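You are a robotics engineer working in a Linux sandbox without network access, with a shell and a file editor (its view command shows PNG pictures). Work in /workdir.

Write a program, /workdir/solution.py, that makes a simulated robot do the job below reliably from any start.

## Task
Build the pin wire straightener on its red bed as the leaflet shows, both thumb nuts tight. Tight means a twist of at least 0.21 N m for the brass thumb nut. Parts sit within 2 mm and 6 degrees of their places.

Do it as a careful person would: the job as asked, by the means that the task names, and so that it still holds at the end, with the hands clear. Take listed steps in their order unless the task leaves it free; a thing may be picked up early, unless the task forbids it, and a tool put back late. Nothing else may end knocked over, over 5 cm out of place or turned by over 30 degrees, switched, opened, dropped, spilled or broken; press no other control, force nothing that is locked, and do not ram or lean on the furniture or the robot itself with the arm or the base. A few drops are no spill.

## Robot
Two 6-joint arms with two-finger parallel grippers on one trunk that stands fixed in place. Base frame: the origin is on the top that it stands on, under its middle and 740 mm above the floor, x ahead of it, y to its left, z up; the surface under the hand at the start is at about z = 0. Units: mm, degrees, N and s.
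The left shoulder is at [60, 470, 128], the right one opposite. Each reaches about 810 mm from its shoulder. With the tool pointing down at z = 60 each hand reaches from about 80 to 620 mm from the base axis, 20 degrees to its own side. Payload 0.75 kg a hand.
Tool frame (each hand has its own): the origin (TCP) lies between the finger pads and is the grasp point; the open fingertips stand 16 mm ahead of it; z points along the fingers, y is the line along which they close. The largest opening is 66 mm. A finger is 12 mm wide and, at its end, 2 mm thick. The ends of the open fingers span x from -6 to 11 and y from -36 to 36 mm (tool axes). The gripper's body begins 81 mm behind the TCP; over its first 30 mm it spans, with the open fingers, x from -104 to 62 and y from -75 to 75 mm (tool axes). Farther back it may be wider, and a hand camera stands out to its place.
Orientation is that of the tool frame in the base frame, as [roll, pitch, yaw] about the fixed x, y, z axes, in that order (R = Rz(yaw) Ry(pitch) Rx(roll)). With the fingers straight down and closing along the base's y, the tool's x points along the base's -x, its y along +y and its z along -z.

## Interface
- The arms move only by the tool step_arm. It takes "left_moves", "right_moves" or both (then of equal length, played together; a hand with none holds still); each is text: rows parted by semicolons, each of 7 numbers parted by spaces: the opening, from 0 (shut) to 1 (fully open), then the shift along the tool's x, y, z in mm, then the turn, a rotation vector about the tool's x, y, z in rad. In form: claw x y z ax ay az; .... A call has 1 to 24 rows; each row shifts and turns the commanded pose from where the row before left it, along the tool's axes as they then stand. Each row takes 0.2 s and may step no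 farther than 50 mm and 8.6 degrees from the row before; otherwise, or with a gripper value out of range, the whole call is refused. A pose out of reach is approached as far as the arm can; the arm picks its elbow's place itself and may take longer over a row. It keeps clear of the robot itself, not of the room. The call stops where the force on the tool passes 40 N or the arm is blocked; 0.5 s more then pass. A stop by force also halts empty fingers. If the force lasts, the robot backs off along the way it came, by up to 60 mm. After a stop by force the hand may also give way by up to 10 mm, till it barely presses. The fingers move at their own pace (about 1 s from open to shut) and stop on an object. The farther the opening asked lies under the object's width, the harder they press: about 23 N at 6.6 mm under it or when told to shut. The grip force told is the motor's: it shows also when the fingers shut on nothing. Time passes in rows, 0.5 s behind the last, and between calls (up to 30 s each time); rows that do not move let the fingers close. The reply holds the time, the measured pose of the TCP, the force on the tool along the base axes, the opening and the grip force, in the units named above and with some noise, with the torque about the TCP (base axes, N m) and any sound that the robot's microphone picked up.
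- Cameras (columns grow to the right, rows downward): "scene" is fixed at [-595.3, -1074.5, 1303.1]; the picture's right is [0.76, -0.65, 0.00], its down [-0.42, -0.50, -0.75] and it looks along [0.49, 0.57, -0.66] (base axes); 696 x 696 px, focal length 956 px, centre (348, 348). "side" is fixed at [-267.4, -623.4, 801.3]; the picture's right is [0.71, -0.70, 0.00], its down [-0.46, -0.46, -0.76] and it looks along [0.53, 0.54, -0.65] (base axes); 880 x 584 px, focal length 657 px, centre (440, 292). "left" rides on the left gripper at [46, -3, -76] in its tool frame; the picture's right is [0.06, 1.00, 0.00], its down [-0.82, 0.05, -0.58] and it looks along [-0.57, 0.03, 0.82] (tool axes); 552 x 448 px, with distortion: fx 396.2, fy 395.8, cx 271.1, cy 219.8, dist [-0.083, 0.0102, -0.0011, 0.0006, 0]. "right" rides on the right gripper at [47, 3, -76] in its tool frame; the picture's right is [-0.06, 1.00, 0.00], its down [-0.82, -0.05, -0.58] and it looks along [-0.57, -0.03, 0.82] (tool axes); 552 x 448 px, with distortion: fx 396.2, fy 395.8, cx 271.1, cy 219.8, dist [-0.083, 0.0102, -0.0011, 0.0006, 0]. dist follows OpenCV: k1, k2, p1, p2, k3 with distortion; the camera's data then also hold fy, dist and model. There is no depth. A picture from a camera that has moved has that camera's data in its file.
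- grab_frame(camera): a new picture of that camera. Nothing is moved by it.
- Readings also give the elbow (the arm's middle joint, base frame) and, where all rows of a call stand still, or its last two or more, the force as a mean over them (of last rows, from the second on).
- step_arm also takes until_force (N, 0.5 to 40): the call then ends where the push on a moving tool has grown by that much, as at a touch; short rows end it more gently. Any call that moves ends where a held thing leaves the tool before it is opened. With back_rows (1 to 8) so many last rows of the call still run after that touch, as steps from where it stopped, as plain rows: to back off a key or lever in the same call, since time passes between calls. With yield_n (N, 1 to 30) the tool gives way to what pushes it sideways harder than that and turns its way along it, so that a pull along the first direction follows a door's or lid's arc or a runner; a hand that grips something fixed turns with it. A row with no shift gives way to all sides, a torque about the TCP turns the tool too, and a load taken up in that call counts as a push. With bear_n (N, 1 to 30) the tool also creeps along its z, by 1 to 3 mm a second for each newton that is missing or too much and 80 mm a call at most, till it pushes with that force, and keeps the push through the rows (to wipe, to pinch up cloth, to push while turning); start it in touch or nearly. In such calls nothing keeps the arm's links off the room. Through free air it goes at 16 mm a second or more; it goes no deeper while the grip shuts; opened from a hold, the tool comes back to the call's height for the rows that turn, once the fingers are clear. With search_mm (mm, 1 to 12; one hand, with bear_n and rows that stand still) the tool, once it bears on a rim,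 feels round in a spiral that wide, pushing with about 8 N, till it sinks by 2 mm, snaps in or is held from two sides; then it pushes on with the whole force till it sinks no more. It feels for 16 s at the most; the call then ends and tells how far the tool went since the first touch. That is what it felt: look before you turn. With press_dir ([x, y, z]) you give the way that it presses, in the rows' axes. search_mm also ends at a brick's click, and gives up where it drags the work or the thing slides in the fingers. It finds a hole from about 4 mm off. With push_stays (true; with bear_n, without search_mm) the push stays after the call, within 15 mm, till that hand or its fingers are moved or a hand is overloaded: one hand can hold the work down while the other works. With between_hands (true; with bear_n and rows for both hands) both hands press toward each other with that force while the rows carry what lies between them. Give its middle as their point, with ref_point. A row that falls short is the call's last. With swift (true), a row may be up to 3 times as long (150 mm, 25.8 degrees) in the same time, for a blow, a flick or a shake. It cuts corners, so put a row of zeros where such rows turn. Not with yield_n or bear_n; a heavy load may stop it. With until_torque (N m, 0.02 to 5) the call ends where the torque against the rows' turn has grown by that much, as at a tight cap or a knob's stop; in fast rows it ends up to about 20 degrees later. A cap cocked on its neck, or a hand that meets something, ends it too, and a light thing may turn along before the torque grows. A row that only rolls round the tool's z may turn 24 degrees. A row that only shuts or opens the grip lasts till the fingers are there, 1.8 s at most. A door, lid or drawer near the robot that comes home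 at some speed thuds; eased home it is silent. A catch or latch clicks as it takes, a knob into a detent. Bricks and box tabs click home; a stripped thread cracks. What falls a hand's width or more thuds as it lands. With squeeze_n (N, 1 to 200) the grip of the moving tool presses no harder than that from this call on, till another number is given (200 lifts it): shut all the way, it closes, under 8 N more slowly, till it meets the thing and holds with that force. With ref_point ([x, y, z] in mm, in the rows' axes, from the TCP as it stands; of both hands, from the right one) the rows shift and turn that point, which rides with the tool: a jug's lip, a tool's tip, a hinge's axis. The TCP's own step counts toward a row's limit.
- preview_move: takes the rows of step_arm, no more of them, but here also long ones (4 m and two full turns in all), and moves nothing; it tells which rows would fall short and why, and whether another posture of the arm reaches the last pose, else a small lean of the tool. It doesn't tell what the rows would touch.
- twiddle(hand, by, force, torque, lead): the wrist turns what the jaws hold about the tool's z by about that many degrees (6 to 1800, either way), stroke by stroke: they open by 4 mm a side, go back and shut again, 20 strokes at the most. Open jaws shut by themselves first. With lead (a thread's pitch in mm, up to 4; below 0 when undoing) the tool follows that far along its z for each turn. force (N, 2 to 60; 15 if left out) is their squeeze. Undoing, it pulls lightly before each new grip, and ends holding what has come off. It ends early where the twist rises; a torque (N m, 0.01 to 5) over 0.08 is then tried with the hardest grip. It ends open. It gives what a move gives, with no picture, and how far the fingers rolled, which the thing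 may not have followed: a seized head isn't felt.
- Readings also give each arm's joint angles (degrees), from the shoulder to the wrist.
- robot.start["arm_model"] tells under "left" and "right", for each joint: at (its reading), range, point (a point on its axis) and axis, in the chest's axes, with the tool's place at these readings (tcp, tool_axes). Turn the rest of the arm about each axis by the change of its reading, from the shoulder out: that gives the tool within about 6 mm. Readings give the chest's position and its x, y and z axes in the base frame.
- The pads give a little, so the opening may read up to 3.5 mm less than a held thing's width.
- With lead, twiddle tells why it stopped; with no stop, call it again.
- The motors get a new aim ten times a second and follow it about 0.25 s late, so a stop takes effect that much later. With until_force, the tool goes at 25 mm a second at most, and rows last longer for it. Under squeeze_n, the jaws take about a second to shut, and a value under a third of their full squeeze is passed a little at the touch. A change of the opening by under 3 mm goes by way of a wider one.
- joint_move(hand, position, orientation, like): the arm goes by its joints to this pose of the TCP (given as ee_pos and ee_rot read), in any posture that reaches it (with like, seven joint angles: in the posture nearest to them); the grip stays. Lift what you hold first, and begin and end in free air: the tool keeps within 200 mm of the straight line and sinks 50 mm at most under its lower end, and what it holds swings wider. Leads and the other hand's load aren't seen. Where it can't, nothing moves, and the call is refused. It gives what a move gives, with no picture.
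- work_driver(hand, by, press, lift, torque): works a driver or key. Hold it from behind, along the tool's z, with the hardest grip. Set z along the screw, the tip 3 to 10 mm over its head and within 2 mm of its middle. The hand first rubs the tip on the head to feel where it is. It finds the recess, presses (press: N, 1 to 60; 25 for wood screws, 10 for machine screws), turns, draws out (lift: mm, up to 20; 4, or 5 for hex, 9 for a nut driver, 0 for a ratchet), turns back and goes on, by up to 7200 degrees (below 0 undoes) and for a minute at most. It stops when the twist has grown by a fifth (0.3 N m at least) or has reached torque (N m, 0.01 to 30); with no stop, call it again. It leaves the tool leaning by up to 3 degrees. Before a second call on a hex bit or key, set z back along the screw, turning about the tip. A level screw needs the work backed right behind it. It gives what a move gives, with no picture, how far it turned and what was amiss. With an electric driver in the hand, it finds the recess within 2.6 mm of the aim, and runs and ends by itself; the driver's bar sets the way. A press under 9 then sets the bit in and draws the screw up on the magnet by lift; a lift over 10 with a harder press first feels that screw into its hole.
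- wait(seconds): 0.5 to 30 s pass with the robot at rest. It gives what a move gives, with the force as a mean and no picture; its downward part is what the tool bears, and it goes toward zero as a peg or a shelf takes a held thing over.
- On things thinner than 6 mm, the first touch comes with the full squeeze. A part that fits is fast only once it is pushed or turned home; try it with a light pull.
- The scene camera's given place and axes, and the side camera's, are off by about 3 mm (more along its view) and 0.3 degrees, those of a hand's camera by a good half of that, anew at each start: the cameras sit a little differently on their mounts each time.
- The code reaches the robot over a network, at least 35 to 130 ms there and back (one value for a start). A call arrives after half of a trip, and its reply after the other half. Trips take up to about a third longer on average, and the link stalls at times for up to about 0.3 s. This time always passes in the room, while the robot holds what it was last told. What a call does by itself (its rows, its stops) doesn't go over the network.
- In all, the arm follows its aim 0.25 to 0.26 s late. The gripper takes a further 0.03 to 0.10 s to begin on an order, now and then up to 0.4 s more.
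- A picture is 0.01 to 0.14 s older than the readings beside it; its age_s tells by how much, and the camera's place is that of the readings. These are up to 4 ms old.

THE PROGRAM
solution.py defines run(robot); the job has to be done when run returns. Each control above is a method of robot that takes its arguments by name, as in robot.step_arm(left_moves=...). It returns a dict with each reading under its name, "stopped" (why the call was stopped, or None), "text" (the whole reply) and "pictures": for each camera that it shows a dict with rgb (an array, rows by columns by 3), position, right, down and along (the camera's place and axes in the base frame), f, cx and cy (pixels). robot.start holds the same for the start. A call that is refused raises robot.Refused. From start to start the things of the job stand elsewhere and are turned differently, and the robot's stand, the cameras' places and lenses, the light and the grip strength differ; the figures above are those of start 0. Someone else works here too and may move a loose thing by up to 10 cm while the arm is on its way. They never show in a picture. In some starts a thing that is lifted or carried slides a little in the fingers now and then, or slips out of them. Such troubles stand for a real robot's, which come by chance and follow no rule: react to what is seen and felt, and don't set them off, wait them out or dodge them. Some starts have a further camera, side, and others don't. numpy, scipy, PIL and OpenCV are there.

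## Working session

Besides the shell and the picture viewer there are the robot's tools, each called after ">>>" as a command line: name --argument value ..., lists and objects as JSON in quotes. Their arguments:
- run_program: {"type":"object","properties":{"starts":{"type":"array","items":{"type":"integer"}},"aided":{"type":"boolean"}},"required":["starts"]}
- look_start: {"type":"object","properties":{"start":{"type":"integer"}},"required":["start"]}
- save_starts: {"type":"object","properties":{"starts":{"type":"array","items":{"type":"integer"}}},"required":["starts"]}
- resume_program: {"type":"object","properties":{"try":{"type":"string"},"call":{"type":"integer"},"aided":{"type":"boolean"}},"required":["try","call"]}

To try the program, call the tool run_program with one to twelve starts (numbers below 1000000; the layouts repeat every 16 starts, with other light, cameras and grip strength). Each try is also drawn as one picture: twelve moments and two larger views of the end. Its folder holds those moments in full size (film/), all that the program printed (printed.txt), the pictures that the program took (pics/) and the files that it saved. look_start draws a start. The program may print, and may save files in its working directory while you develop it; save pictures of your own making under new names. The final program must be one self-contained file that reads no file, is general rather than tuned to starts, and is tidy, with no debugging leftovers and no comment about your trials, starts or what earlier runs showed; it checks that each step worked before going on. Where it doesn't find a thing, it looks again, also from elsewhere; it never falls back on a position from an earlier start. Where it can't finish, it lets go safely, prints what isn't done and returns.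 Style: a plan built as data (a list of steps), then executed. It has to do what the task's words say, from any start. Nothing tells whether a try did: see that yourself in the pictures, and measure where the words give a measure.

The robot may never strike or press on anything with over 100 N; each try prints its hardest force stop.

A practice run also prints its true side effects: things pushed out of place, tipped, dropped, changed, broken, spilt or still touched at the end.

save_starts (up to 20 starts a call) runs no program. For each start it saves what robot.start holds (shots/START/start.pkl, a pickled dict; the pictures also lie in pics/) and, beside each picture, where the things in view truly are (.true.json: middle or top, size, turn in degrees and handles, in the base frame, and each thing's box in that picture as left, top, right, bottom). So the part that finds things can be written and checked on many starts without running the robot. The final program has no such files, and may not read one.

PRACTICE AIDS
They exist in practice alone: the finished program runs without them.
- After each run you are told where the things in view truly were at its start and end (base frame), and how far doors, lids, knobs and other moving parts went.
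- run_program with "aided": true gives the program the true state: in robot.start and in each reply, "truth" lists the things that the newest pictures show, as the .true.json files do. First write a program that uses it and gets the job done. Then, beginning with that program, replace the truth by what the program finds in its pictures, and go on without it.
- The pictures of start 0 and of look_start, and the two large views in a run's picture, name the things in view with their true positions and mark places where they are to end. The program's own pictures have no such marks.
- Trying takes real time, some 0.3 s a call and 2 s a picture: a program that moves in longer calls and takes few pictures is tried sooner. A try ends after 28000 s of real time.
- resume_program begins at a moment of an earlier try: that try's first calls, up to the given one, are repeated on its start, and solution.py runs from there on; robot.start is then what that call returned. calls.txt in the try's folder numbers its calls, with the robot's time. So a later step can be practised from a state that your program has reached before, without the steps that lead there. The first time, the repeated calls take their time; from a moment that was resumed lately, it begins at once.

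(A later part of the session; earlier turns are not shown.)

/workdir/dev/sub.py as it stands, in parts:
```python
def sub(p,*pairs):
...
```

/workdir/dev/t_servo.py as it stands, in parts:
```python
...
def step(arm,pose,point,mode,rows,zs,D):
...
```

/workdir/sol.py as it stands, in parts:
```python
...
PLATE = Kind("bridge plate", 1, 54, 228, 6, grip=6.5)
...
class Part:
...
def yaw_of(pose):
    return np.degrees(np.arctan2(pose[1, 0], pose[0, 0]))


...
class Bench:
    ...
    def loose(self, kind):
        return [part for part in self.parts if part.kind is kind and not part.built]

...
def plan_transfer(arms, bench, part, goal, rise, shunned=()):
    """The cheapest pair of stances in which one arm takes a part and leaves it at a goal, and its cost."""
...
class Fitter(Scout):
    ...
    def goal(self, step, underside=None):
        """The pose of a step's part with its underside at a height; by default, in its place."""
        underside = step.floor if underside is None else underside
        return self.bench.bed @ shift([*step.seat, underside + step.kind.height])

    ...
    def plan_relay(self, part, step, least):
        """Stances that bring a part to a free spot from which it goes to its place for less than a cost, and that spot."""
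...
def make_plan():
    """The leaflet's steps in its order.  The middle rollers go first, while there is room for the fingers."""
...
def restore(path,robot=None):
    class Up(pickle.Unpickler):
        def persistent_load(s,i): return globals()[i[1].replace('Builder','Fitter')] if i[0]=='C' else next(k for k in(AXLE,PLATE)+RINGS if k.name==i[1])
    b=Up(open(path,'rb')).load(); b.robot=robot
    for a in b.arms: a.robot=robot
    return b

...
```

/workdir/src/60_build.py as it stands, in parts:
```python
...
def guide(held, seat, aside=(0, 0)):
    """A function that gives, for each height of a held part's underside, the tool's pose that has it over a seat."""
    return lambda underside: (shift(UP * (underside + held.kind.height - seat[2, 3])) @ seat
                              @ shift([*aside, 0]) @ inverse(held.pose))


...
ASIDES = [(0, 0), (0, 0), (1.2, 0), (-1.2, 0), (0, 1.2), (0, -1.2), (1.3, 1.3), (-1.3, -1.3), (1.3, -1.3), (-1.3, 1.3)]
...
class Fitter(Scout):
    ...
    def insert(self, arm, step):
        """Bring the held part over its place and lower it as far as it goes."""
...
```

```bash
cd /workdir; cat src/50_survey.py
```

```text
# ---------------------------------------------------------------------------------------
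# Getting about, and looking around
# ---------------------------------------------------------------------------------------

# Views of the bed for calibration: yaw off the arm's heading, lean, and the camera's distance.
BED_VIEWS = [(0, 5, 290), (40, -5, 250), (-25, -5, 270), (60, 10, 210), (30, 25, 260), (0, 20, 210),
             (-35, 25, 270), (-50, 5, 230), (-20, 10, 190), (15, -8, 195), (25, 5, 340)]
BEST_RAY = np.array([-np.sin(np.radians(25)), 0, np.cos(np.radians(25))])
TRAVEL_GAP = 25.0


class Scout:
    """Moves the arms between places without touching anything, and keeps the bench's map."""

    def __init__(self, robot):
        self.robot = robot
        self.arms = [Arm(robot, hand) for hand in ("left", "right")]
        self.bench = Bench([arm.shoulder for arm in self.arms])
        self.fixed_cameras = [name for name in ("scene", "side") if name in robot.start["pictures"]]
        self.views, self.sightings, self.spots = [], [], {}

    # Getting about

    def gaps(self, arm, q):
        """How far an arm, with what it holds, keeps from everything at each row of joint angles."""
        points = hand_points(arm.opening, arm.held)
        return np.minimum(clearance(arm, q, points, self.bench.solids(), TRAVEL_GAP),
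                          apply(arm.pose_at(q), points)[..., 2].min(axis=1))

    def travel(self, arm, pose):
        """Bring an arm to a pose by the first route that keeps clear, with the other arm out of the way."""
        for other in self.arms:
            if other is not arm and self.in_the_way(other):
                self.swing(other, self.parking(other))
        self.swing(arm, pose)

    def side_ways(self, arm, pose):
        """Ways that bring a load to a pose over the bed from the bed's side rather than across the work."""
        bed = self.bench.bed
        start, end = (apply(inverse(bed), tool[:3, 3]) for tool in (arm.pose, pose))
        lane = np.array([85.0, 165.0])
        if np.all(np.abs(start[:2]) < lane * 0.6) or np.any(np.abs(end[:2]) > lane):
            return []
        ways = []
        for side in (1, -1) if start[0] > 0 else (-1, 1):
            stops = [np.clip(start[1], -lane[1], lane[1])] * int(side * start[0] < lane[0]) + [end[1]]
            poses = shift(apply(bed, [(side * lane[0], y, end[2]) for y in stops]) - pose[:3, 3]) @ pose
            if side * start[0] > -40 and arm.reaches(poses).all():
                ways.append(list(arm.joints_for(poses)))
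        return ways

    def swing(self, arm, pose):
        def raised(q, height):
            tool = arm.pose_at(q)
            return arm.joints_for(shift(UP * max(height - tool[2, 3], 0)) @ tool)

        def tucked(q):
            tool = tool_pose(at_height(arm.shoulder + apply(turn("z", q[0]), [290, 0, 0]), 230), q[0] - q[5])
            return arm.joints_for(tool)

        start, goal = arm.q, arm.joints_for(pose)
        if not np.isfinite(goal).all():
            raise Trouble("a pose is out of reach")
        heavy = arm.held is not None and arm.held.kind is PLATE
        ways = self.side_ways(arm, pose) if arm.held and not heavy else []
        routes = ways + [[raised(start, pose[2, 3])] + way for way in ways]
        routes += [[]] + [[raised(start, height), raised(goal, height)] for height in (130, 180)]
        routes += [[raised(start, 150), tucked(start), tucked(goal), raised(goal, 150)]]
        best, widest = None, -np.inf
        for route in routes:
            corners = [q for q in [start, *route, goal] if np.isfinite(q).all()]
            path = np.vstack([np.linspace(a, b, 2 + int(np.abs(b - a).max() / 2)) for a, b in zip(corners, corners[1:])])
            gaps = self.gaps(arm, path)
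            # Near its ends a route may keep as close as they are.
            places = arm.pose_at(path)[:, :3, 3]
            needed = np.minimum.reduce([gaps[end] + 0.15 * norm(places - places[end]) for end in (0, -1)])
            spare = (gaps - np.minimum(needed, TRAVEL_GAP)).min()
            if spare > widest:
                best, widest, narrowest = path, spare, gaps[1:].min() - min(gaps[0], 0)
            if spare > -2:
                break
        LOG("  swing", arm.hand, pose[:3, 3], len(route), round(widest, 1), round(narrowest, 1))
        if narrowest < -1:
            raise Trouble("there is no clear way")
        stopped = arm.follow(best, 22 if heavy else 40)["stopped"]
        if stopped:
            raise Trouble(f"the arm was {stopped}")

    @staticmethod
    def parking(arm):
        return tool_pose(at_height(arm.shoulder + [240, -30 * arm.side, 0], 260), 0)

    def in_the_way(self, arm):
        return norm(arm.pose[:3, 3] - self.parking(arm)[:3, 3]) > 40

    def park(self):
        for arm in sorted(self.arms, key=lambda arm: -arm.pose[2, 3]):
            if self.in_the_way(arm):
                self.swing(arm, self.parking(arm))

    # Looking around

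    def glance(self, arm, pose):
        """The view from a pose, or None if the arm doesn't get there."""
        arm.opening = FULL_OPENING
        try:
            self.travel(arm, pose)
        except Trouble as trouble:
            LOG("NO GLANCE", trouble)
            return None
        return arm.look()

    def look_at(self, arm, target, turned, lean, distance):
        """A view of a target from a clear pose near the wished one (`turned` is off the arm's heading), or None."""
        options = itertools.product((0, -15, 15, -30, 30), (0, 6, 12, 20, 28), (0, 25, 50, 90, 140))
        options = np.array(sorted(options, key=lambda option: np.abs(option) @ [1, 1.5, 0.5]))
        poses = tool_pose(target, arm.heading_to(target) + turned + options[:, 0], lean + options[:, 1],
                          arm.mount[:3, 3] + BEST_RAY * (distance + options[:, 2:]))
        arm.opening = FULL_OPENING
        for pose in poses[arm.reaches(poses, 6)]:
            if self.gaps(arm, arm.joints_for(pose)[None])[0] >= TRAVEL_GAP:
                return self.glance(arm, pose)
        return None

    def note_overview(self):
        """Rough places of the leaflet and the bed from the fixed cameras."""
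        self.views = [View(self.robot.grab_frame(camera=name)["pictures"][name]) for name in self.fixed_cameras]
        self.bench.leaflet = find_leaflet(self.views)
        self.bench.bed = next(iter(bed_candidates(self.views)), None)

    def red_patches(self):
        """Where the bed may be, as the fixed cameras show and then as the hands' cameras do."""
        yield from bed_candidates(self.views)[:2]
        for heading, arm in itertools.product((-60, -20), self.arms):
            place = arm.shoulder + apply(turn("z", heading * arm.side), [260, 0, 200])
            view = self.glance(arm, tool_pose(place, heading * arm.side, 20))
            yield from bed_candidates([view])[:1] if view else []

    def find_bed(self):
        """Move the arms out of the fixed cameras' view, and try the red patches until one has the bed's holes."""
        self.note_overview()
        self.park()
        self.note_overview()
        for self.bench.bed in self.red_patches():
            self.sightings = []
            if all(map(self.calibrate_arm, sorted(self.arms, key=lambda arm: norm(arm.shoulder - self.bench.bed[:3, 3])))):
                for view in self.views:
                    view.update()
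                self.bench.leaflet = find_leaflet(self.views)
                return
        raise Trouble("the red bed is not to be seen")

    def calibrate_arm(self, arm):
        """Look at the bare bed's holes from many sides; gives whether they showed often enough."""
        count = 0
        for turned, lean, distance in BED_VIEWS:
            view = self.look_at(arm, at_height(self.bench.bed[:3, 3], BED_TOP), turned * arm.side, lean, distance)
            if view is None:
                continue
            arm.learn_bias(view)
            self.views.append(view)
            pixels = find_holes(view, self.bench.bed, trusted=count >= 3)
            LOG(" bedview", arm.hand, turned, lean, distance, None if pixels is None else np.isfinite(pixels).sum() // 2)
            if pixels is not None:
                self.sightings.append((view, pixels))
                count += 1
                if count <= 4:
                    self.bench.bed, _ = calibrate(self.arms, self.sightings, self.bench.bed)
        if count < 4:
            return False
        self.bench.bed, misfit = calibrate(self.arms, self.sightings, self.bench.bed)
        LOG("calib", arm.hand, count, misfit, self.bench.bed[:2, 3], yaw_of(self.bench.bed), arm.errors)
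        return misfit < 1

    def note_rings(self, view, middle=None, reach=330):
        """Enter the loose rings that a view shows into the map; gives those parts."""
        noted = []
        for kind, place, quality in find_rings(view, RINGS, middle, reach):
            if not self.bench.in_work_area(place, -50) or self.bench.on_fixture(place):
                continue
            quality *= min(1.0, (300 / norm(place - view.pose[:3, 3])) ** 0.5)
            part = next((part for part in self.bench.parts if part.kind in RINGS and not part.built
                         and norm(part.place[:2] - place[:2]) < 16), None)
            if part is None:
                part = Part(kind, shift(place), quality)
                self.bench.parts.append(part)
            elif not part.tumbled and (quality >= part.quality - 0.05 or (part.kind is kind and view.arm and middle is not None)):
                part.kind, part.pose, part.quality = kind, shift(place), quality
            noted.append(part)
        return noted

    def note_tumbled(self, view, ring):
        """Enter a ring that lies tilted or on top of something, once further views have borne it out."""
        def is_new(place):
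            return self.bench.in_work_area(place) and not any(
                norm(view.on_level(view.project(place), part.place[2])[0] - part.place) < 9
                for part in self.bench.parts if part.kind is ring)

        arm = view.arm
        for spot in filter(is_new, find_bores(view, ring)):
            pose, support = fit_tumbled([view], ring, spot)
            place = pose[:3, 3]
            LOG("  tumbled?", place, pose[:3, 2], support)
            if support > 0.65 and is_new(place):
                views = [view, *filter(None, (self.look_at(arm, place, turned, 0, 180) for turned in (45, -45)))]
                pose, support = fit_tumbled(views, ring, place)
                LOG("  tumbled!", pose[:3, 3], pose[:3, 2], support, len(views))
                keep_view("tumbled_" + ring.name, views[-1], part=pose)
                if support > 0.6 and is_new(pose[:3, 3]):
                    self.bench.parts.append(Part(ring, pose))
                    return

    def note_pattern(self, view, find, z, pattern, needed):
        """Add a view's spots on a level to those that its arm has seen; gives the pattern's pose once enough of it is among them."""
        spots = self.spots.setdefault((view.arm.hand, z), [])
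        for spot in find(view, z):
            if self.bench.in_work_area(spot):
                spots[:] = [other for other in spots[-60:] if norm(other - spot) > 4] + [spot]
        pose, count = match_pattern(np.reshape(spots, (-1, 3)), pattern, 3.5)
        return flat_pose(*pose) if count >= needed else None

    def note_axles(self, view):
        bench, top = self.bench, RACK_FLOOR + AXLE.height
        if bench.rack is None:
            bench.rack = self.note_pattern(view, find_axle_tops, top, RACK_SLOTS, 5)
            if bench.rack is not None:
                bench.parts += [Part(AXLE, shift(place)) for place in apply(bench.rack, at_height(RACK_SLOTS, top))]
            return
        slots = [place for place in apply(bench.rack, at_height(RACK_SLOTS, top)) if find_axle_top(view, place, 5) is not None]
        strays = [place for place in find_axle_tops(view, AXLE.height) if bench.in_work_area(place) and not bench.on_fixture(place)]
        for place in slots + strays:
            if self.missing([AXLE]) and all(norm(part.place - place) > 25 for part in bench.parts):
                bench.parts.append(Part(AXLE, shift(place)))

    def note_plate(self, view):
        for floor in (STAND_TOP, 0):
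            pose = self.note_pattern(view, find_plate_holes, floor + PLATE.height, PLATE_HOLES, 6)
            if pose is not None:
                if floor and self.bench.stand is None:
                    self.bench.stand = pose
                self.bench.parts.append(Part(PLATE, pose @ shift(UP * (floor + PLATE.height))))
                return

    def note_resting_plate(self, views):
        """Enter the plate if it rests above its place, on the studs or the axles."""
        fits = [(view, *find_face(view, PLATE, self.bench.bed @ shift(UP * z), 0)) for view in views for z in (59, 64, 69, 74)]
        view, pose, support = max(fits, key=lambda fit: fit[2])
        LOG("  resting", apply(inverse(self.bench.bed), pose[:3, 3]), pose[:3, 2], support)
        if support > 0.5 and has_colour_of(PLATE, view, pose):
            self.bench.parts.append(Part(PLATE, pose))

    def note_view(self, view):
        """Enter what a view shows into the map."""
        if view.arm is None:
            self.note_rings(view, self.bench.bed[:3, 3], 520)
            return
        self.note_rings(view)
        if self.missing([AXLE]):
            self.note_axles(view)
        if self.missing([PLATE]):
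            self.note_plate(view)

    def missing(self, kinds):
        return [kind for kind in kinds if sum(part.kind is kind for part in self.bench.parts) < kind.count]

    def search(self, kinds, earlier=(), trail=(), most=30):
        """Take the views that show most of what is least seen so far, until all parts of these kinds are found.

        The surroundings of the places on a `trail` come first.
        """
        grid = at_height(np.mgrid[20:700:35, -900:900:35].reshape(2, -1).T, max(kind.height for kind in kinds))
        grid = grid[self.bench.in_work_area(grid, 60)]
        grid = grid[np.min([solid.distance(grid) for solid in self.bench.solids()[:-len(self.bench.parts) or None]], axis=0) > -10]
        options = []
        for arm in self.arms:
            headings, radii, turns, leans = np.mgrid[-105:46:15, 210:520:75, -135:136:45, -15:16:15].reshape(4, -1)
            places = arm.shoulder + radii[:, None] * turn("z", headings * arm.side)[:, :3, 0]
            poses = tool_pose(at_height(places, 235), headings * arm.side + turns, leans)
            poses = poses[arm.reaches(poses, 5)]
            arm.opening = FULL_OPENING
            poses = poses[self.gaps(arm, arm.joints_for(poses)) >= TRAVEL_GAP]
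            lens = next(view for view in self.views if view.arm is arm)
            options += [(arm, pose, shown) for pose, shown in zip(poses, lens.shows(poses @ arm.camera_in_tool(), grid))]
        unseen = np.prod([1 - 0.7 * view.shows(view.pose[None], grid)[0] for view in earlier if view.arm] + [np.ones(len(grid))], axis=0)
        if len(trail):
            unseen *= 0.03 + np.exp(-(norm(grid[:, None, :2] - np.array(trail)[:, :2]).min(axis=1) / 110) ** 2)
        for _ in range(most):
            if not self.missing(kinds):
                return
            gains = [(shown @ unseen) * (1.0 if self.in_the_way(arm) else 0.7) for arm, _, shown in options]
            arm, pose, shown = options.pop(int(np.argmax(gains)))
            view = self.glance(arm, pose)
            if view is None:
                continue
            self.views.append(view)
            self.note_view(view)
            for ring in self.missing(kinds):
                if ring in RINGS and not earlier:
                    self.note_tumbled(view, ring)
            unseen *= 1 - 0.7 * shown
            LOG(" search", arm.hand, pose[:3, 3], round(max(gains), 1), [kind.name for kind in self.missing(kinds)])

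    def survey(self):
        for view in reversed(self.views):
            self.note_view(view)
        self.search((AXLE, PLATE) + RINGS, self.views)
        self.bench.leaflet = find_leaflet(self.views)
```

```bash
cd /workdir; cat src/60_build.py
```

```text
# ---------------------------------------------------------------------------------------
# Taking a part and putting it in its place
# ---------------------------------------------------------------------------------------

@dataclass(frozen=True)
class Step:
    """One thing to do to one part on the bed."""
    verb: str
    kind: Kind
    seat: tuple  # the part's place in the bed's frame
    entry: float  # height of its underside where it first meets the hole, axle, stud or thread
    floor: float  # height of its underside at the end

    def __str__(self):
        return f"{self.verb} the {self.kind.name} at ({self.seat[0]:g}, {self.seat[1]:g}) on the bed"

    @property
    def rise(self):
        """How far above its place the part begins to go down."""
        return self.entry - self.floor + HOVER

    @property
    def caught(self):
        """The height under which the part can only drop into its place."""
        return self.floor + 2.5 if self.kind in (PLATE, NUT) else self.entry - 6


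def guide(held, seat, aside=(0, 0)):
    """A function that gives, for each height of a held part's underside, the tool's pose that has it over a seat."""
    return lambda underside: (shift(UP * (underside + held.kind.height - seat[2, 3])) @ seat
                              @ shift([*aside, 0]) @ inverse(held.pose))


ATTEMPTS = 8
TOUCH = 5.0  # N by which the push grows when the tool is held up
# Where to aim beside the believed place when a part doesn't go in: ahead and sideways of the hand.
ASIDES = [(0, 0), (0, 0), (1.2, 0), (-1.2, 0), (0, 1.2), (0, -1.2), (1.3, 1.3), (-1.3, -1.3), (1.3, -1.3), (-1.3, 1.3)]
PITCH, WRIST_SWING, NUT_OPENING = 1.25, 155.0, NUT.width + 16
# The twist to go for, and the least that leaves 0.21 N m after the wrist's friction.
TIGHT, TIGHT_ENOUGH = 0.36, 0.29


class Fitter(Scout):
    """Carries out the steps."""

    def __init__(self, robot):
        super().__init__(robot)
        self.shunned = []  # tool poses from which the present step has gone wrong
        self.trail = []  # places where its part has been

    def goal(self, step, underside=None):
        """The pose of a step's part with its underside at a height; by default, in its place."""
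        underside = step.floor if underside is None else underside
        return self.bench.bed @ shift([*step.seat, underside + step.kind.height])

    # Fine moves.  `tool_at` gives the tool's pose for each height of a point on it.

    def centre(self, arm, tool_at, point, height, tolerance, tries, limit):
        """Steer a point of the tool over its place while it sinks to a height, unless it is held up."""
        for _ in range(tries):
            now = apply(arm.pose, point)
            miss = norm((apply(tool_at(now[2]), point) - now)[:2])
            LOG("   centre", miss, now[2] - height, arm.push)
            if (miss < tolerance and abs(now[2] - height) < 2) or arm.push > limit:
                break
            arm.steer(tool_at(height if now[2] < height - 1.5 else max(height - 0.5, now[2] - 2 - (now[2] - height) / 3)))

    def sink(self, arm, tool_at, point, height, stride, limit):
        """Lower a point of the tool step by step, until it is at a height or is held up; gives where it ends."""
        now, owed = apply(arm.pose, point)[2], 0.0
        while now > height + 0.7 and arm.push < limit and owed < 20:
            wanted = max(now - min(stride, 1.5 + (now - height) / 3), height - 1)
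            arm.steer(tool_at(wanted))
            now = apply(arm.pose, point)[2]
            owed = max(0.0, owed + now - wanted)
            LOG("   sink", apply(arm.pose, point) - apply(tool_at(height), point), arm.reply[arm.hand + "_contact_force"])
        return now

    # Taking

    def sight(self, part, view):
        """Correct a part's place from a close view; gives whether it is there."""
        if part.kind is AXLE:
            top = find_axle_top(view, part.place, 8)
            pose, support = (part.pose, 0) if top is None else (shift(top - part.place) @ part.pose, 1)
        else:
            self.note_rings(view, part.place, 110)
            pose, support = find_face(view, part.kind, part.pose, 14)
        LOG("  sight", part.kind.name, part.place, pose[:3, 3], support)
        if support > 0.55:
            part.pose = pose
        return support > 0.55

    def take(self, part, stance):
        arm, kind, opening = stance.arm, part.kind, pick_opening(part)
        self.trail.append(part.place)
        arm.opening = opening
        self.travel(arm, stance.tool(part.pose) @ shift(-UP * LOOK_BACK))
        view = arm.look()
        found = self.sight(part, view)
        keep_view("look_" + kind.name, view, part=part.pose)
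        grasp = stance.tool(part.pose)
        depth = apply(grasp, TIP)[2]
        self.shunned.append(grasp)
        if not found:
            self.bench.parts.remove(part)
            raise Trouble(f"the {kind.name} is not where it was")
        beside = [solid for solid in self.bench.solids(without=part) if solid.top > depth]
        if not arm.reaches(grasp, -3) or clearance(arm, arm.joints_for(grasp)[None], hand_points(opening), beside, 1) < -2:
            raise Trouble(f"there is no room to take the {kind.name} that way")

        def tool_at(height):
            return grasp @ shift(UP * (height - depth) / grasp[2, 2])

        arm.move(tool_at(part.place[2] + 18), 12)
        self.centre(arm, tool_at, TIP, part.place[2] + 4, 1.5, 7, arm.push + TOUCH)
        down = self.sink(arm, tool_at, TIP, depth, 6, arm.push + TOUCH) < depth + 3
        arm.ease(4)
        if down:
            arm.set_opening(0)
            arm.rest(2)
        LOG("  grip", down, arm.width, arm.reply[arm.hand + "_finger_force"], (inverse(grasp) @ arm.pose)[:3, 3])
        held = self.find_grip(arm, part, stance) if abs(arm.width - kind.width + 1) < 3.5 else None
        if held is None or norm((held - stance.held)[:2, 3]) > 6:
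            keep_view("miss_" + kind.name, arm.look(), part=part.pose)
            arm.set_opening(opening)
            arm.retreat(grasp @ shift(-UP * LOOK_BACK))
            raise Trouble(f"the fingers did not close well on the {kind.name}")
        self.bench.parts.remove(part)
        self.shunned.pop()
        arm.held = Part(kind, held)
        if not self.on_studs(arm):
            arm.lift(LIFT)
        self.check_held(arm)

    def find_grip(self, arm, part, stance):
        """The pose in the tool's frame of a part just gripped.  The fingers have centred it, and squared it, where it lay."""
        view, held = arm.look(), inverse(arm.pose) @ part.pose @ turn("z", stance.spin)
        attitude = turn("y", np.degrees(np.arctan2(-held[0, 2], -held[2, 2])) - 180)
        held = shift(held[:3, 3] * [1, 0, 1]) @ attitude @ turn("z", 90 * round(yaw_of(inverse(attitude) @ held) / 90))
        if part.kind is not AXLE:
            seen, support = find_face(view, part.kind, view.tool @ held, 10)
            LOG("  in hand", (inverse(held) @ inverse(view.tool) @ seen)[:3, 3], support)
            if support > 0.55:
                held = inverse(view.tool) @ seen
        keep_view("shut_" + part.kind.name, view, held=held)
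        return held

    def still_holds(self, arm):
        """Whether the held part is still in the fingers.  If not they are opened, to let go of anything else."""
        kind = arm.held.kind
        self.trail += list(np.linspace(self.trail[-1], arm.pose[:3, 3], 4))
        if arm.width < kind.width - 5:
            held, arm.held = arm.held, None
            arm.set_opening(release_opening(kind))
            keep_view("slip_" + kind.name, arm.look(), held=held.pose)
        return arm.held is not None

    def check_held(self, arm):
        name = arm.held.kind.name
        if not self.still_holds(arm):
            raise Trouble(f"the {name} slipped out of the fingers")

    def fetch(self, step):
        """Take the part of a step's kind that is nearest to its place, by way of the table if need be; gives the arm."""
        kind, goal = step.kind, self.goal(step)
        if self.missing([kind]):
            self.spots.clear()
            self.search([kind], trail=self.trail, most=12)
        if not self.bench.loose(kind):
            raise Trouble(f"no {kind.name} is to be seen")
        part = min(self.bench.loose(kind), key=lambda part: (not part.tumbled, norm(part.place - goal[:3, 3])))
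        plan, cost = (None, np.inf) if part.tumbled else plan_transfer(self.arms, self.bench, part, goal, step.rise, self.shunned)
        LOG("STEP", step, part.place, cost, plan and (plan[0].arm.hand, int(np.degrees(np.arctan2(-plan[0].held[0, 2], -plan[0].held[2, 2]))), int(plan[0].spin), int(plan[1].spin)))
        if cost > 70 and kind is not AXLE:
            relay, spot = self.plan_relay(part, step, cost)
            if relay:
                self.take(part, relay[0])
                self.set_down(relay[1], spot)
                return self.fetch(step)
        if plan is None:
            raise Trouble(f"no hand can bring the {kind.name} to its place")
        self.take(part, plan[0])
        return plan[0].arm

    def plan_relay(self, part, step, least):
        """Stances that bring a part to a free spot from which it goes to its place for less than a cost, and that spot."""
        goal, best, count = self.goal(step), (None, None), 0
        for spot in free_spots(self.bench, part.kind, (goal[:3, 3] + part.place) / 2)[:40]:
            onward = plan_transfer(self.arms, self.bench, Part(part.kind, spot), goal, step.rise)[1]
            if onward < 45:
                relay, first = plan_transfer(self.arms, self.bench, part, spot, LIFT, self.shunned)
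                LOG("  relay", spot[:3, 3], yaw_of(spot), first, onward)
                if first + onward < least:
                    best, least = (relay, spot), first + onward
                count += 1
                if count >= (4 if best[0] else 12):
                    break
        return best

    # Putting

    def measure_grip(self, arm):
        """See how a ring or the plate now sits in the fingers."""
        part, view = arm.held, arm.look()
        believed = view.tool @ part.pose
        seen, support = find_face(view, part.kind, believed, 10)
        change = inverse(believed) @ seen
        LOG("  hover", change[:3, 3], np.degrees(Rotation.from_matrix(change[:3, :3]).as_rotvec()), support)
        keep_view("hover_" + part.kind.name, view, held=part.pose, bed=self.bench.bed)
        if support > 0.55:
            part.pose = part.pose @ change

    def measure_foot(self, arm, tool_at, step, limit):
        """See where a held axle's foot is, by holding it in front of the dark hole."""
        part, hole, height = arm.held, self.goal(step, step.entry - AXLE.height)[:3, 3], 14
        camera = apply(tool_at(step.entry + height), arm.mount[:3, 3]) - hole
        for ahead in (0, 3.5, -3.5, 7, -7):
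            aside = shift(at_height(camera * ((height + 1.5) / (camera[2] - height) - (4.9 + ahead) / norm(camera[:2])), 0))
            self.centre(arm, lambda z: aside @ tool_at(z), part.foot, step.entry + height, 1.5, 5, limit)
            view = arm.look()
            keep_view("hover_axle", view, held=part.pose, bed=self.bench.bed)
            seen = find_axle_foot(view, apply(view.tool, part.foot), hole)
            if seen is not None:
                part.pose = shift((apply(inverse(view.tool), seen) - part.foot) * [1, 0, 1]) @ part.pose
                return

    def lower_part(self, arm, step, seat):
        """Lower an axle or a ring into its place, drawing back and aiming anew where it is held up; gives whether it went in."""
        part, limit = arm.held, arm.push + TOUCH
        for aside in ASIDES:
            self.check_held(arm)
            unmeasured = part.pose
            if part.kind is AXLE:
                self.measure_foot(arm, guide(part, seat), step, limit)
            else:
                self.measure_grip(arm)
            tool_at = guide(part, seat, aside)
            self.centre(arm, tool_at, part.foot, step.entry + 3, 0.6, 12, limit)
            height = self.sink(arm, tool_at, part.foot, step.entry - 4.5, 2, limit)
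            if height < step.entry - 3:
                height = self.sink(arm, tool_at, part.foot, step.floor, 5, limit)
                if height > step.floor + 2:
                    height = self.sink(arm, tool_at, part.foot, step.floor, 2, limit + TOUCH)
            self.check_held(arm)
            if height < step.caught:
                return True
            LOG("  STALL", height - step.entry)
            keep_view("stall_" + part.kind.name, arm.look(), held=part.pose, bed=self.bench.bed)
            if height > step.entry + 1.8:
                # Touching early means that the part has slid down in the fingers, which looked like a shift.
                part.pose = unmeasured @ shift(UP * (step.entry - height))
            arm.ease()
            arm.retreat(tool_at(step.entry + 16))
        return False

    def on_studs(self, arm):
        """Whether an arm holds the plate where a stud may be through it."""
        offset = apply(inverse(self.bench.bed) @ arm.pose, arm.held.foot)
        return arm.held.kind is PLATE and norm(offset[:2]) < 8 and offset[2] < STUD_TOP + 3

    def lower_plate(self, arm, step, seat):
        """Work the plate down over the studs and then the axles; gives whether it went on.

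        Drawn back it would hook on a stud, so where it is held up it is only levelled and shifted a little.
        """
        part, free, asides, held_up = arm.held, min(arm.push, 0), ASIDES * 2, True
        while asides:
            self.check_held(arm)
            self.measure_grip(arm)
            ends = apply(arm.pose @ part.pose, at_height(STUDS, -PLATE.height))[:, 2]
            top, tool_at = min(ends.max(), step.entry + 1), guide(part, seat)
            LOG("  ends", ends)
            if held_up or np.ptp(ends) > 4:
                tool_at = guide(part, seat, asides.pop(0))
                self.centre(arm, tool_at, part.foot, top + 2, 0.6, 12 if top > step.entry else 4, free + TOUCH)
            stage = step.entry - 6 if top > step.entry - 2.5 else step.floor
            height = self.sink(arm, tool_at, part.foot, stage, 2 if stage > step.floor else 4, free + 2.5 * TOUCH)
            if height < step.caught + 2:
                self.check_held(arm)
                return True
            held_up = height > stage + 2 or top < step.entry + 1 and stage > step.floor
            if held_up:
                LOG("  STALL", height - step.entry)
                arm.ease(free + 2)
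        return False

    def insert(self, arm, step):
        """Bring the held part over its place and lower it as far as it goes."""
        kind = step.kind
        stance = best_stance(arm, arm.held.pose, Part(kind, self.goal(step)), self.bench.solids(), step.rise, self.shunned)
        if not np.isfinite(stance.cost):
            raise Trouble(f"the {kind.name} can't be put in its place as it is held")
        seat = self.goal(step) @ turn("z", stance.spin)
        if not self.on_studs(arm):
            self.travel(arm, guide(arm.held, seat)(step.entry + HOVER))
        if not (self.lower_plate if kind is PLATE else self.lower_part)(arm, step, seat):
            self.shunned.append(arm.pose)
            raise Trouble(f"the {kind.name} does not go into its place")

    def let_go(self, arm, rise):
        kind, arm.held = arm.held.kind, None
        arm.ease()
        arm.set_opening(release_opening(kind))
        arm.lift(rise)

    def set_down(self, stance, spot):
        """Stand the held part on the table."""
        arm, part = stance.arm, stance.arm.held
        tool_at = guide(part, spot @ turn("z", stance.spin))
        self.travel(arm, tool_at(LIFT))
        self.check_held(arm)
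        limit = arm.push + TOUCH
        self.sink(arm, tool_at, part.foot, 6, 8, limit)
        self.sink(arm, tool_at, part.foot, -8, 2.5, limit)
        self.check_held(arm)
        self.bench.parts.append(Part(part.kind, spot))
        self.let_go(arm, LIFT)

    def clear_hands(self):
        """Set whatever a hand still holds down on the table.  A plate that is on the studs stays there."""
        for arm in self.arms:
            if arm.held and self.on_studs(arm):
                self.let_go(arm, LIFT)
            if arm.held and self.still_holds(arm):
                kind, solids = arm.held.kind, self.bench.solids()
                spots = free_spots(self.bench, kind, arm.pose[:3, 3])[:12]
                stances = [best_stance(arm, arm.held.pose, Part(kind, spot), solids, LIFT) for spot in spots]
                if not any(np.isfinite(stance.cost) for stance in stances):
                    raise Trouble(f"there is no room to set the {kind.name} down")
                self.set_down(*min(zip(stances, spots), key=lambda option: option[0].cost))

    def shows_in_place(self, view, step):
        goal = self.goal(step)
        if step.kind is AXLE:
            top = find_axle_top(view, goal[:3, 3], 5)
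            LOG("  check", None if top is None else top - goal[:3, 3])
            return top is not None and norm(top - goal[:3, 3]) < 3
        seen, support = fit_face(view, step.kind, goal)
        LOG("  check", (seen - goal)[:3, 3], support)
        return support > 0.35 and norm((seen - goal)[:3, 3]) < 2 and has_colour_of(step.kind, view, seen)

    def confirm(self, step):
        """Enter a step's part as built if it shows in its place, from where the nearer hand is or else from farther off."""
        part = Part(step.kind, self.goal(step), built=True)
        arm = min(self.arms, key=lambda arm: norm(arm.pose[:3, 3] - part.place))
        views = [arm.look()]
        keep_view("done_" + step.kind.name, views[0], part=part.pose, bed=self.bench.bed)
        self.bench.parts.append(part)
        for turned in (25, -25, None):
            if views[-1] and self.shows_in_place(views[-1], step):
                return True
            views.append(turned and self.look_at(arm, part.place, turned, 0, 190))
        self.bench.parts.remove(part)
        if step.kind is PLATE:
            self.note_resting_plate(filter(None, views))
        return False

    def put(self, step):
        # A part that left the fingers over its place may have fallen into it.
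        was_there = any(norm((place - self.goal(step)[:3, 3])[:2]) < 40 for place in self.trail)
        if was_there and self.missing([step.kind]) and self.confirm(step):
            return
        arm = self.fetch(step)
        self.insert(arm, step)
        self.let_go(arm, step.rise + 15)
        if not self.confirm(step):
            raise Trouble(f"the {step.kind.name} does not show in its place")

    # The thumb nuts

    def nut_height(self, view, step, underside):
        """The height of the underside of a nut on its stud, as seen near a guess; the guess if it doesn't show."""
        guess = self.goal(step, underside)
        seen, support = find_face(view, NUT, guess, 8)
        ray, miss = seen[:3, 3] - view.pose[:3, 3], (guess - seen)[:2, 3]
        along = miss @ ray[:2] / (ray[:2] @ ray[:2])
        LOG("  nut", underside + along * ray[2], support, norm(miss - along * ray[:2]))
        return underside + along * ray[2] if support > 0.55 and norm(miss - along * ray[:2]) < 2 else underside

    def twist_home(self, arm):
        """Turn a seated nut on in small steps until the twist is high or the fingers slide; gives the twist reached."""
        twists, most = [0.0, 0.0], 0.0
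        while len(twists) < 24 and most < TIGHT and arm.q[5] < JOINT_HIGH[5] - 3:
            arm.roll(2, 1.1)
            twists.append(arm.twist)
            most = max(most, np.mean(twists[-3:]))
        LOG("   tighten", arm.q[5], np.array(twists[2:]), arm.reply[arm.hand + "_finger_force"])
        return most

    def tighten(self, step):
        """Turn a nut down its stud by strokes of the wrist, looking at its height after each, until it is tight."""
        stud, point, underside = self.goal(step)[:3, 3], UP * FINGER_TIP, step.entry
        arm = min(self.arms, key=lambda arm: norm((stud - arm.shoulder)[:2]) - 100 * self.in_the_way(arm)
                  + 1000 * ~arm.reaches(tool_pose(stud + UP * 60, arm.heading_to(stud)), 20))

        def tool_at(tips):
            return tool_pose(at_height(stud, tips), arm.heading_to(stud) + WRIST_SWING, 0, point)

        arm.opening = NUT_OPENING
        self.travel(arm, tool_at(underside + NUT.height + 20))
        underside = self.nut_height(arm.look(), step, underside)
        for _ in range(14):
            tips = underside + NUT.height - NUT.grip
            self.centre(arm, tool_at, point, tips, 1.0, 9, arm.push + TOUCH)
            arm.ease()
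            arm.set_opening(0)
            arm.rest(2)
            if abs(arm.width - NUT.width + 1) > 3.5:
                arm.set_opening(NUT_OPENING)
                raise Trouble("the fingers did not close on the thumb nut")
            if underside > step.entry - 1:
                # A light push starts the thread.
                self.sink(arm, tool_at, point, tips - 4, 1.5, arm.push + 3)
            start = arm.q[5]
            stopped = arm.roll(WRIST_SWING - start, 20, until_torque=0.15)["stopped"]
            LOG("  stroke", start, arm.q[5], bool(stopped), arm.twist, arm.reply[arm.hand + "_contact_force"], arm.width)
            underside = max(step.floor, underside - PITCH * (arm.q[5] - start) / 360)
            twist = self.twist_home(arm) if stopped and underside < step.floor + 2 else 0.0
            arm.set_opening(NUT_OPENING)
            view = arm.look()
            keep_view("stroke", view, part=self.goal(step, underside))
            underside = self.nut_height(view, step, underside)
            if twist > TIGHT_ENOUGH and underside < step.floor + 1.5:
                arm.lift(LIFT)
                return
            arm.roll(-WRIST_SWING - arm.q[5], 22)
        raise Trouble("the thumb nut does not come tight")

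    def do(self, step):
        """Carry out a step; after a mishap, clear the hands and try again."""
        self.shunned, self.trail = [], []
        for _ in range(ATTEMPTS):
            try:
                self.clear_hands()
                return getattr(self, step.verb)(step)
            except Trouble as trouble:
                LOG("TROUBLE", trouble)
                checkpoint(self, "trouble")
                mishap = trouble
        raise mishap


def make_plan():
    """The leaflet's steps in its order.  The middle rollers go first, while there is room for the fingers."""
    axle_top = HOLE_FLOOR + AXLE.height
    plan = [Step("put", AXLE, tuple(hole), BED_TOP, HOLE_FLOOR) for hole in HOLES]
    plan += [Step("put", SPACER, tuple(hole), axle_top, BED_TOP) for hole in HOLES]
    plan += [Step("put", ROLLER, tuple(hole), axle_top, BED_TOP + SPACER.height) for hole in HOLES[[2, 1, 3, 0, 4]]]
    plan += [Step("put", PLATE, (0, 0), STUD_TOP, POST_TOP)]
    for stud in STUDS:
        plan += [Step("put", NUT, tuple(stud), STUD_TOP, THREAD_START),
                 Step("tighten", NUT, tuple(stud), THREAD_START, POST_TOP + PLATE.height)]
    return plan
```

```bash
cd /workdir; cat dev/harness.py dev/t_all.py dev/off.py dev/plantest.py dev/sub.py dev/show.py build.sh
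```

```text
# ---- dev harness
import pickle,time,os,traceback
np.set_printoptions(precision=2,suppress=True,linewidth=190)
_out=None; _R=None
def LOG(*a):
    global _out
    if _out is None: _out=open('out.txt','w')
    print(f'[{_R.n} {_R.t:.0f}]' if _R else '',*[round(float(x),2) if isinstance(x,(float,np.floating)) else x for x in a],file=_out,flush=True)
class Proxy:
    def __init__(s,r,n=0): s.r=r; s.n=n; s.t=0; s.start=r.start; s.Refused=r.Refused; s.pics=0; s._tr=s.truth=None
    def __getattr__(s,k):
        f=getattr(s.r,k)
        def g(**kw):
            rep=f(**kw); s.n+=1; s.t=rep.get('time',s.t); s.truth=rep.get('truth') if rep.get('pictures') else getattr(s,'_tr',None); s._tr=s.truth
            if k not in('step_arm','grab_frame') or rep.get('stopped') or len(kw)>1: LOG('    >',k,{a:b for a,b in kw.items() if 'moves' not in a},'::',rep['text'].split('\n')[0][:300] if not rep.get('stopped') else rep['stopped'])
            for l in rep['text'].split('\n'):
                if any(w in l for w in('sound','heard','microphone','thud','click','crack')): LOG('    SOUND',l[:200],[k for k in rep if 'sound' in k or 'hear' in k])
            return rep
        return g
def keep(name,obj):
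    pickle.dump(obj,open(name+'.pkl','wb'))
def keep_view(tag,v,**extra):
    keep(f'view_{_R.n:04d}_{tag}',dict(picture=v.picture,hand=v.arm.hand,q=v.q,opening=v.opening,errors=v.arm.errors,mount=v.arm.mount,shoulder=v.arm.shoulder,links=v.arm.links,truth=_R.truth,**extra))
def checkpoint(b,tag):
    rob=b.robot; b.robot=None
    for a in b.arms: a.robot=None
    views,si=b.views,b.sightings; b.views=[next(v for v in views if v.arm is a) for a in b.arms]; b.sightings=[]
    def cv(o):
        if isinstance(o,Kind): return ('K',o.name)
    class Pk(pickle.Pickler):
        def persistent_id(s,o): return ('K',o.name) if isinstance(o,Kind) else ('C',o.__name__) if isinstance(o,type) and o.__name__ in globals() and globals()[o.__name__] is o and o.__name__!='Rotation' else None
    Pk(open(f'ck_{_R.n:04d}_{tag}.pkl','wb')).dump(b); b.robot=rob; b.views,b.sightings=views,si
    for a in b.arms: a.robot=rob
def restore(path,robot=None):
    class Up(pickle.Unpickler):
        def persistent_load(s,i): return globals()[i[1].replace('Builder','Fitter')] if i[0]=='C' else next(k for k in(AXLE,PLATE)+RINGS if k.name==i[1])
    b=Up(open(path,'rb')).load(); b.robot=robot
    for a in b.arms: a.robot=robot
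    return b

_T=[]
def TRACE(a,before,aim):
    if _R: _T.append(dict(n=_R.n,t=_R.t,hand=a.hand,q0=before,aim=aim,q=a.q,lag=a.lag,F=a.reply[a.hand+'_contact_force'],M=a.reply[a.hand+'_ft_torque'],w=a.width,held=a.held and a.held.kind.name,j=a.reply[a.hand+'_joint angles']))
def run(robot):
    global _R
    _R=robot=Proxy(robot); b=Fitter(robot); i=-1
    try:
        b.find_bed(); b.survey(); checkpoint(b,'survey')
        for p in b.bench.parts: LOG(p.kind.name,p.place,p.quality)
        for i,step in enumerate(make_plan()):
            b.do(step)
            checkpoint(b,f'step{i}')
        b.park()
    except Trouble as e: print('trouble',i,e)
    except Exception: print('crash',i); LOG(traceback.format_exc())
    finally: keep('trace',_T)
import sys,pickle,json,glob,time; sys.path.insert(0,'/workdir')
from sol import *
np.set_printoptions(precision=2,suppress=True,linewidth=170)
class Fake:
    def __init__(s,k): s.start=pickle.load(open(f'/workdir/shots/{k}/start.pkl','rb'))
def load(run):
    k=int(run.split('start')[-1]); d=pickle.load(open(f'/workdir/runs/{run}/data.pkl','rb')); R=Fake(k)
    arms={h:Arm(R,h) for h in('left','right')}
    for a,e in zip(arms.values(),d['errors']): a.errors=e
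    d['bedpose']=d['bed'] if np.ndim(d['bed'])==2 else flat_pose(*d['bed']); d['k']=k
    d['arms']=arms; d['views']=[View(p,arms[h],q,o) for h,p,q,o in d['views']]; d['fixed']=[View(p) for p in d['fixed']]
    return d
def truth(k):
    T={}
    for f in glob.glob(f'/workdir/shots/{k%16}/pics/*.true.json'):
        d=json.load(open(f))
        for t in (d if isinstance(d,list) else d.get('things',d.get('truth'))): T[(t['name'],tuple(np.round(t['centre']).astype(int)))]=t
    return [(n,np.array(t['centre'])) for (n,_),t in T.items()]
def true_bench(k):
    R=Fake(k); arms=[Arm(R,h) for h in('left','right')]; T=truth(k); B=Bench([a.shoulder for a in arms])
    ax=np.mean([c for n,c in T if 'axle' in n],axis=0); 
    pl=[c for n,c in T if 'plate' in n]; bed=pl[0][:2]-[70,-290] if pl else ax[:2]-[50,280]
    B.bed=flat_pose(*bed,0); B.rack=flat_pose(*(bed+[50,280]),0); B.stand=flat_pose(*(bed+[70,-290]),0)
    B.leaflet=find_leaflet([View(p) for c,p in R.start['pictures'].items() if c in('scene','side')])
    B.parts=[Part(AXLE,B.rack@shift([*s,60])) for s in RACK_SLOTS]+[Part(PLATE,B.stand@shift([0,0,24]))]
    for n,c in T:
        for kd in(SPACER,ROLLER):
            if kd.name in n and 'axle' not in n: B.parts.append(Part(kd,shift([*c[:2],kd.height])))
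    return arms,B
_F=None
def getview(path):
    global _F
    d=pickle.load(open(path,'rb')); _F=_F or Fake(0); a=Arm(_F,d['hand']); a.errors=d['errors']; a.mount=d['mount']
    a.shoulder=d.get('shoulder',a.shoulder); a.links=d.get('links',a.links)
    v=View(d['picture'],a,d['q'],d['opening']); v.d=d; return v
def crop(v,c,k=3,size=(300,300),marks=(),gain=1):
    M=np.array([[k,0,size[0]/2-k*c[0]],[0,k,size[1]/2-k*c[1]]],float); im=cv2.warpAffine(np.clip(v.picture['rgb']*float(gain),0,255).astype(np.uint8),M,size,flags=cv2.INTER_CUBIC)
    for P,col in marks:
        for q in v.project(P): cv2.circle(im,tuple((M@[*q,1]).round().astype(int).tolist()),1,col,-1)
    return im
def sheet(ims,cols,name='v/a.png'):
    ims=list(ims)+[ims[0]*0]*(-len(ims)%cols); cv2.imwrite('/workdir/'+name,np.vstack([np.hstack(ims[i:i+cols]) for i in range(0,len(ims),cols)])[...,::-1])
def true_bed(k):
    k%=16; dy={2:50,5:100,13:200}.get(k,0 if k in(0,4,9,15) else -50)
    return None if 0 else flat_pose(280 if k in(0,1,6,7,8,11) else 330,10+dy,0)
def picviews(run,a,b):
    """Views of the pictures a run took, with the calibration of its kept views."""
    arms={}
    for f in sorted(glob.glob(f'/workdir/runs/{run}/view_*'))[::-3]:
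        if len(arms)==2: break
        v=getview(f); arms.setdefault(v.arm.hand,v.arm)
    out=[]
    for f in sorted(glob.glob(f'/workdir/runs/{run}/pics/*.json'),key=lambda f:int(f.split('/')[-1].split('_')[0])):
        n,h=f.split('/')[-1][:-5].split('_')
        if a<=int(n)<=b and h in arms:
            p=json.load(open(f)); p['rgb']=cv2.imread(f[:-4]+'png')[...,::-1].copy(); A=arms[h]
            v=View(p,A,A._solve(camera_pose(p)@inverse(A.mount)),66); v.n=int(n); out.append(v)
    return out
sys=__import__('sys'); sys.path.insert(0,'/workdir/dev')
from off import *
for k in map(int,sys.argv[1:]):
    arms,B=true_bench(k); t=time.process_time(); out=[]
    for kd,tg,order,rise in((AXLE,56,range(5),45),(SPACER,29,range(5),60),(ROLLER,47,(2,1,3,0,4),55),(PLATE,55,[None],45)):
        o=[]
        for i in order:
            tgt=B.bed@shift([*(HOLES[i] if i is not None else (0,0)),tg]); best=None
            L=B.loose(kd)
            if not L: continue
            p=min(L,key=lambda p:norm(p.place-tgt[:3,3])); b=plan_transfer(arms,B,p,tgt,rise)
            o.append(f"{b[0].arm.hand[0]}{b[0].lean:.0f}:{b[0].cost:.0f}+{b[1].cost:.0f}" if b else f"X{p.place[:2].astype(int).tolist()}")
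            p.pose=tgt; p.built=True
        out.append(' '.join(o))
    print(k,round(time.process_time()-t),' | '.join(out[1:]))
def sub(p,*pairs):
    s=open(p).read()
    for a,b in pairs:
        if isinstance(a,tuple):
            assert s.count(a[0])==1 and s.count(a[1])==1,(p,a,s.count(a[0]),s.count(a[1]))
            i,j=s.index(a[0]),s.index(a[1]); s=s[:i]+b+s[j:]
        else:
            assert s.count(a)==1,(p,a,s.count(a)); s=s.replace(a,b)
    open(p,'w').write(s)
import sys; sys.path.insert(0,'/workdir/dev'); from off import *
# show.py run from to [tags] [cols] [zoom]
run,a,b=sys.argv[1],int(sys.argv[2]),int(sys.argv[3]); tags=sys.argv[4].split(',') if len(sys.argv)>4 and sys.argv[4]!='-' else None
cols=int(sys.argv[5]) if len(sys.argv)>5 else 5; zoom=float(sys.argv[6]) if len(sys.argv)>6 else 1.0
ims=[]
for f in sorted(glob.glob(f'/workdir/runs/{run}/view_*')):
    n=int(f.split('/')[-1][5:9]); tag=f.split('/')[-1][10:-4]
    if not a<=n<=b or (tags and not any(tag.startswith(t) for t in tags)): continue
    v=getview(f); d=v.d; P=d['part'] if 'part' in d else v.tool@d['held'] if 'held' in d else None
    kind=next((k for k in(AXLE,PLATE)+RINGS if k.name in tag),NUT)
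    pts=face_outline(kind)[0][::4] if kind is not AXLE else np.vstack([circle(3.7,0,12)[0],circle(4.9,-50.5,12)[0]])
    im=crop(v,[276,min(224,150/zoom)],zoom,(300,300),[(apply(P,pts),(0,255,0))] if P is not None else [],gain=1.25)
    cv2.putText(im,f'{n} {tag}',(3,14),0,0.5,(255,255,0),1); ims.append(im)
sheet(ims,cols)
#!/bin/bash
cd /workdir; cat src/*.py "$@" > solution.py; python3 -m py_compile solution.py; cp solution.py sol.py
```

```bash
mkdir -p /tmp/w; cd /workdir; python3 - <<'E'
import sys; sys.path.insert(0,'dev')
from sub import sub
sub('src/60_build.py',
("part, free, asides, held_up = arm.held, min(arm.push, 0), ASIDES * 2, True\n        while asides:","part, free, asides, held_up = arm.held, min(arm.push, 0), itertools.cycle(ASIDES), True\n        for _ in range(2 * len(ASIDES)):"),
("guide(part, seat, asides.pop(0))","guide(part, seat, next(asides))"))
E
./build.sh dev/harness.py dev/t_all.py; ls runs | tail -30; ls runs/015_start50 | grep ck_ | tr '\n' ' '; ls shots
```

```text
011_start20
011_start25
011_start31
011_start7
011_start8
013_start17
014_start32
014_start33
014_start34
014_start35
014_start36
014_start37
014_start38
014_start39
014_start40
014_start41
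014_start42
014_start45
015_start48
015_start49
015_start50
015_start51
015_start52
015_start53
015_start54
015_start55
015_start56
015_start57
015_start58
015_start61
ck_0107_survey.pkl ck_0147_step0.pkl ck_0180_step1.pkl ck_0220_step2.pkl ck_0257_step3.pkl ck_0295_step4.pkl ck_0329_step5.pkl ck_0373_step6.pkl ck_0416_step7.pkl ck_0455_step8.pkl ck_0502_step9.pkl ck_0540_step10.pkl ck_0584_step11.pkl ck_0624_step12.pkl ck_0665_step13.pkl ck_0712_step14.pkl ck_0810_trouble.pkl ck_0855_trouble.pkl ck_0905_trouble.pkl ck_0955_trouble.pkl ck_1005_trouble.pkl ck_1055_trouble.pkl ck_1105_trouble.pkl ck_1155_trouble.pkl 0
1
10
11
12
13
14
15
19
2
20
3
4
5
6
7
8
9
```

```bash
cd /tmp/w; cat > p.py <<'E'
import sys; sys.path.insert(0,'/workdir/dev')
from off import *
import sol
for run in sys.argv[1:]:
    f=glob.glob(f'/workdir/runs/{run}/ck_*_step14.pkl')
    if not f: print(run,'none'); continue
    b=sol.restore(f[0]); step=make_plan()[15]; part=b.bench.loose(PLATE)[0]; goal=b.goal(step); b.shunned=[]
    t=time.process_time()
    plan,cost=plan_transfer(b.arms,b.bench,part,goal,step.rise)
    lean=lambda s:int(round(np.degrees(np.arctan2(-s.held[0,2],-s.held[2,2]))))
    o=f'{run} direct {cost:.0f} {plan and (plan[0].arm.hand,lean(plan[0]))}'
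    if cost>70:
        relay,spot=b.plan_relay(part,step,cost)
        if relay:
            on,c=plan_transfer(b.arms,b.bench,Part(PLATE,spot),goal,step.rise)
            o+=f' relay {relay[0].arm.hand} {lean(relay[0])} {relay[0].cost:.0f}+{relay[1].cost:.0f} spot {spot[:2,3]} {yaw_of(spot):.0f} onward {on[0].arm.hand} {lean(on[0])} {c:.0f}'
        else: o+=' NO RELAY'
    print(o,f'{time.process_time()-t:.1f}s')
E
python3 p.py 015_start{48,49,50,51,52,53,54,55,56,57,58,61} 014_start{34,37,45}
```

```text
015_start48 direct 15 ('right', 15) 0.4s
015_start49 direct 11 ('right', 0) 0.1s
015_start50 direct 27 ('right', -20) 0.3s
015_start51 direct 13 ('right', 5) 0.2s
015_start52 direct 18 ('right', 20) 0.4s
015_start53 direct inf None relay right 5 5+5 spot [200.  20.] 0 onward left 0 11 3.4s
015_start54 direct 11 ('right', 0) 0.0s
015_start55 direct 11 ('right', 0) 0.0s
015_start56 direct 12 ('right', 0) 0.0s
015_start57 direct 18 ('right', 20) 0.3s
015_start58 direct 13 ('right', 5) 0.1s
015_start61 direct inf None relay right 5 7+5 spot [220.   0.] 0 onward left 0 11 2.4s
014_start34 direct 27 ('right', -20) 0.3s
014_start37 none
014_start45 direct inf None relay right 5 7+5 spot [220.   0.] 0 onward left 0 11 2.5s
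```

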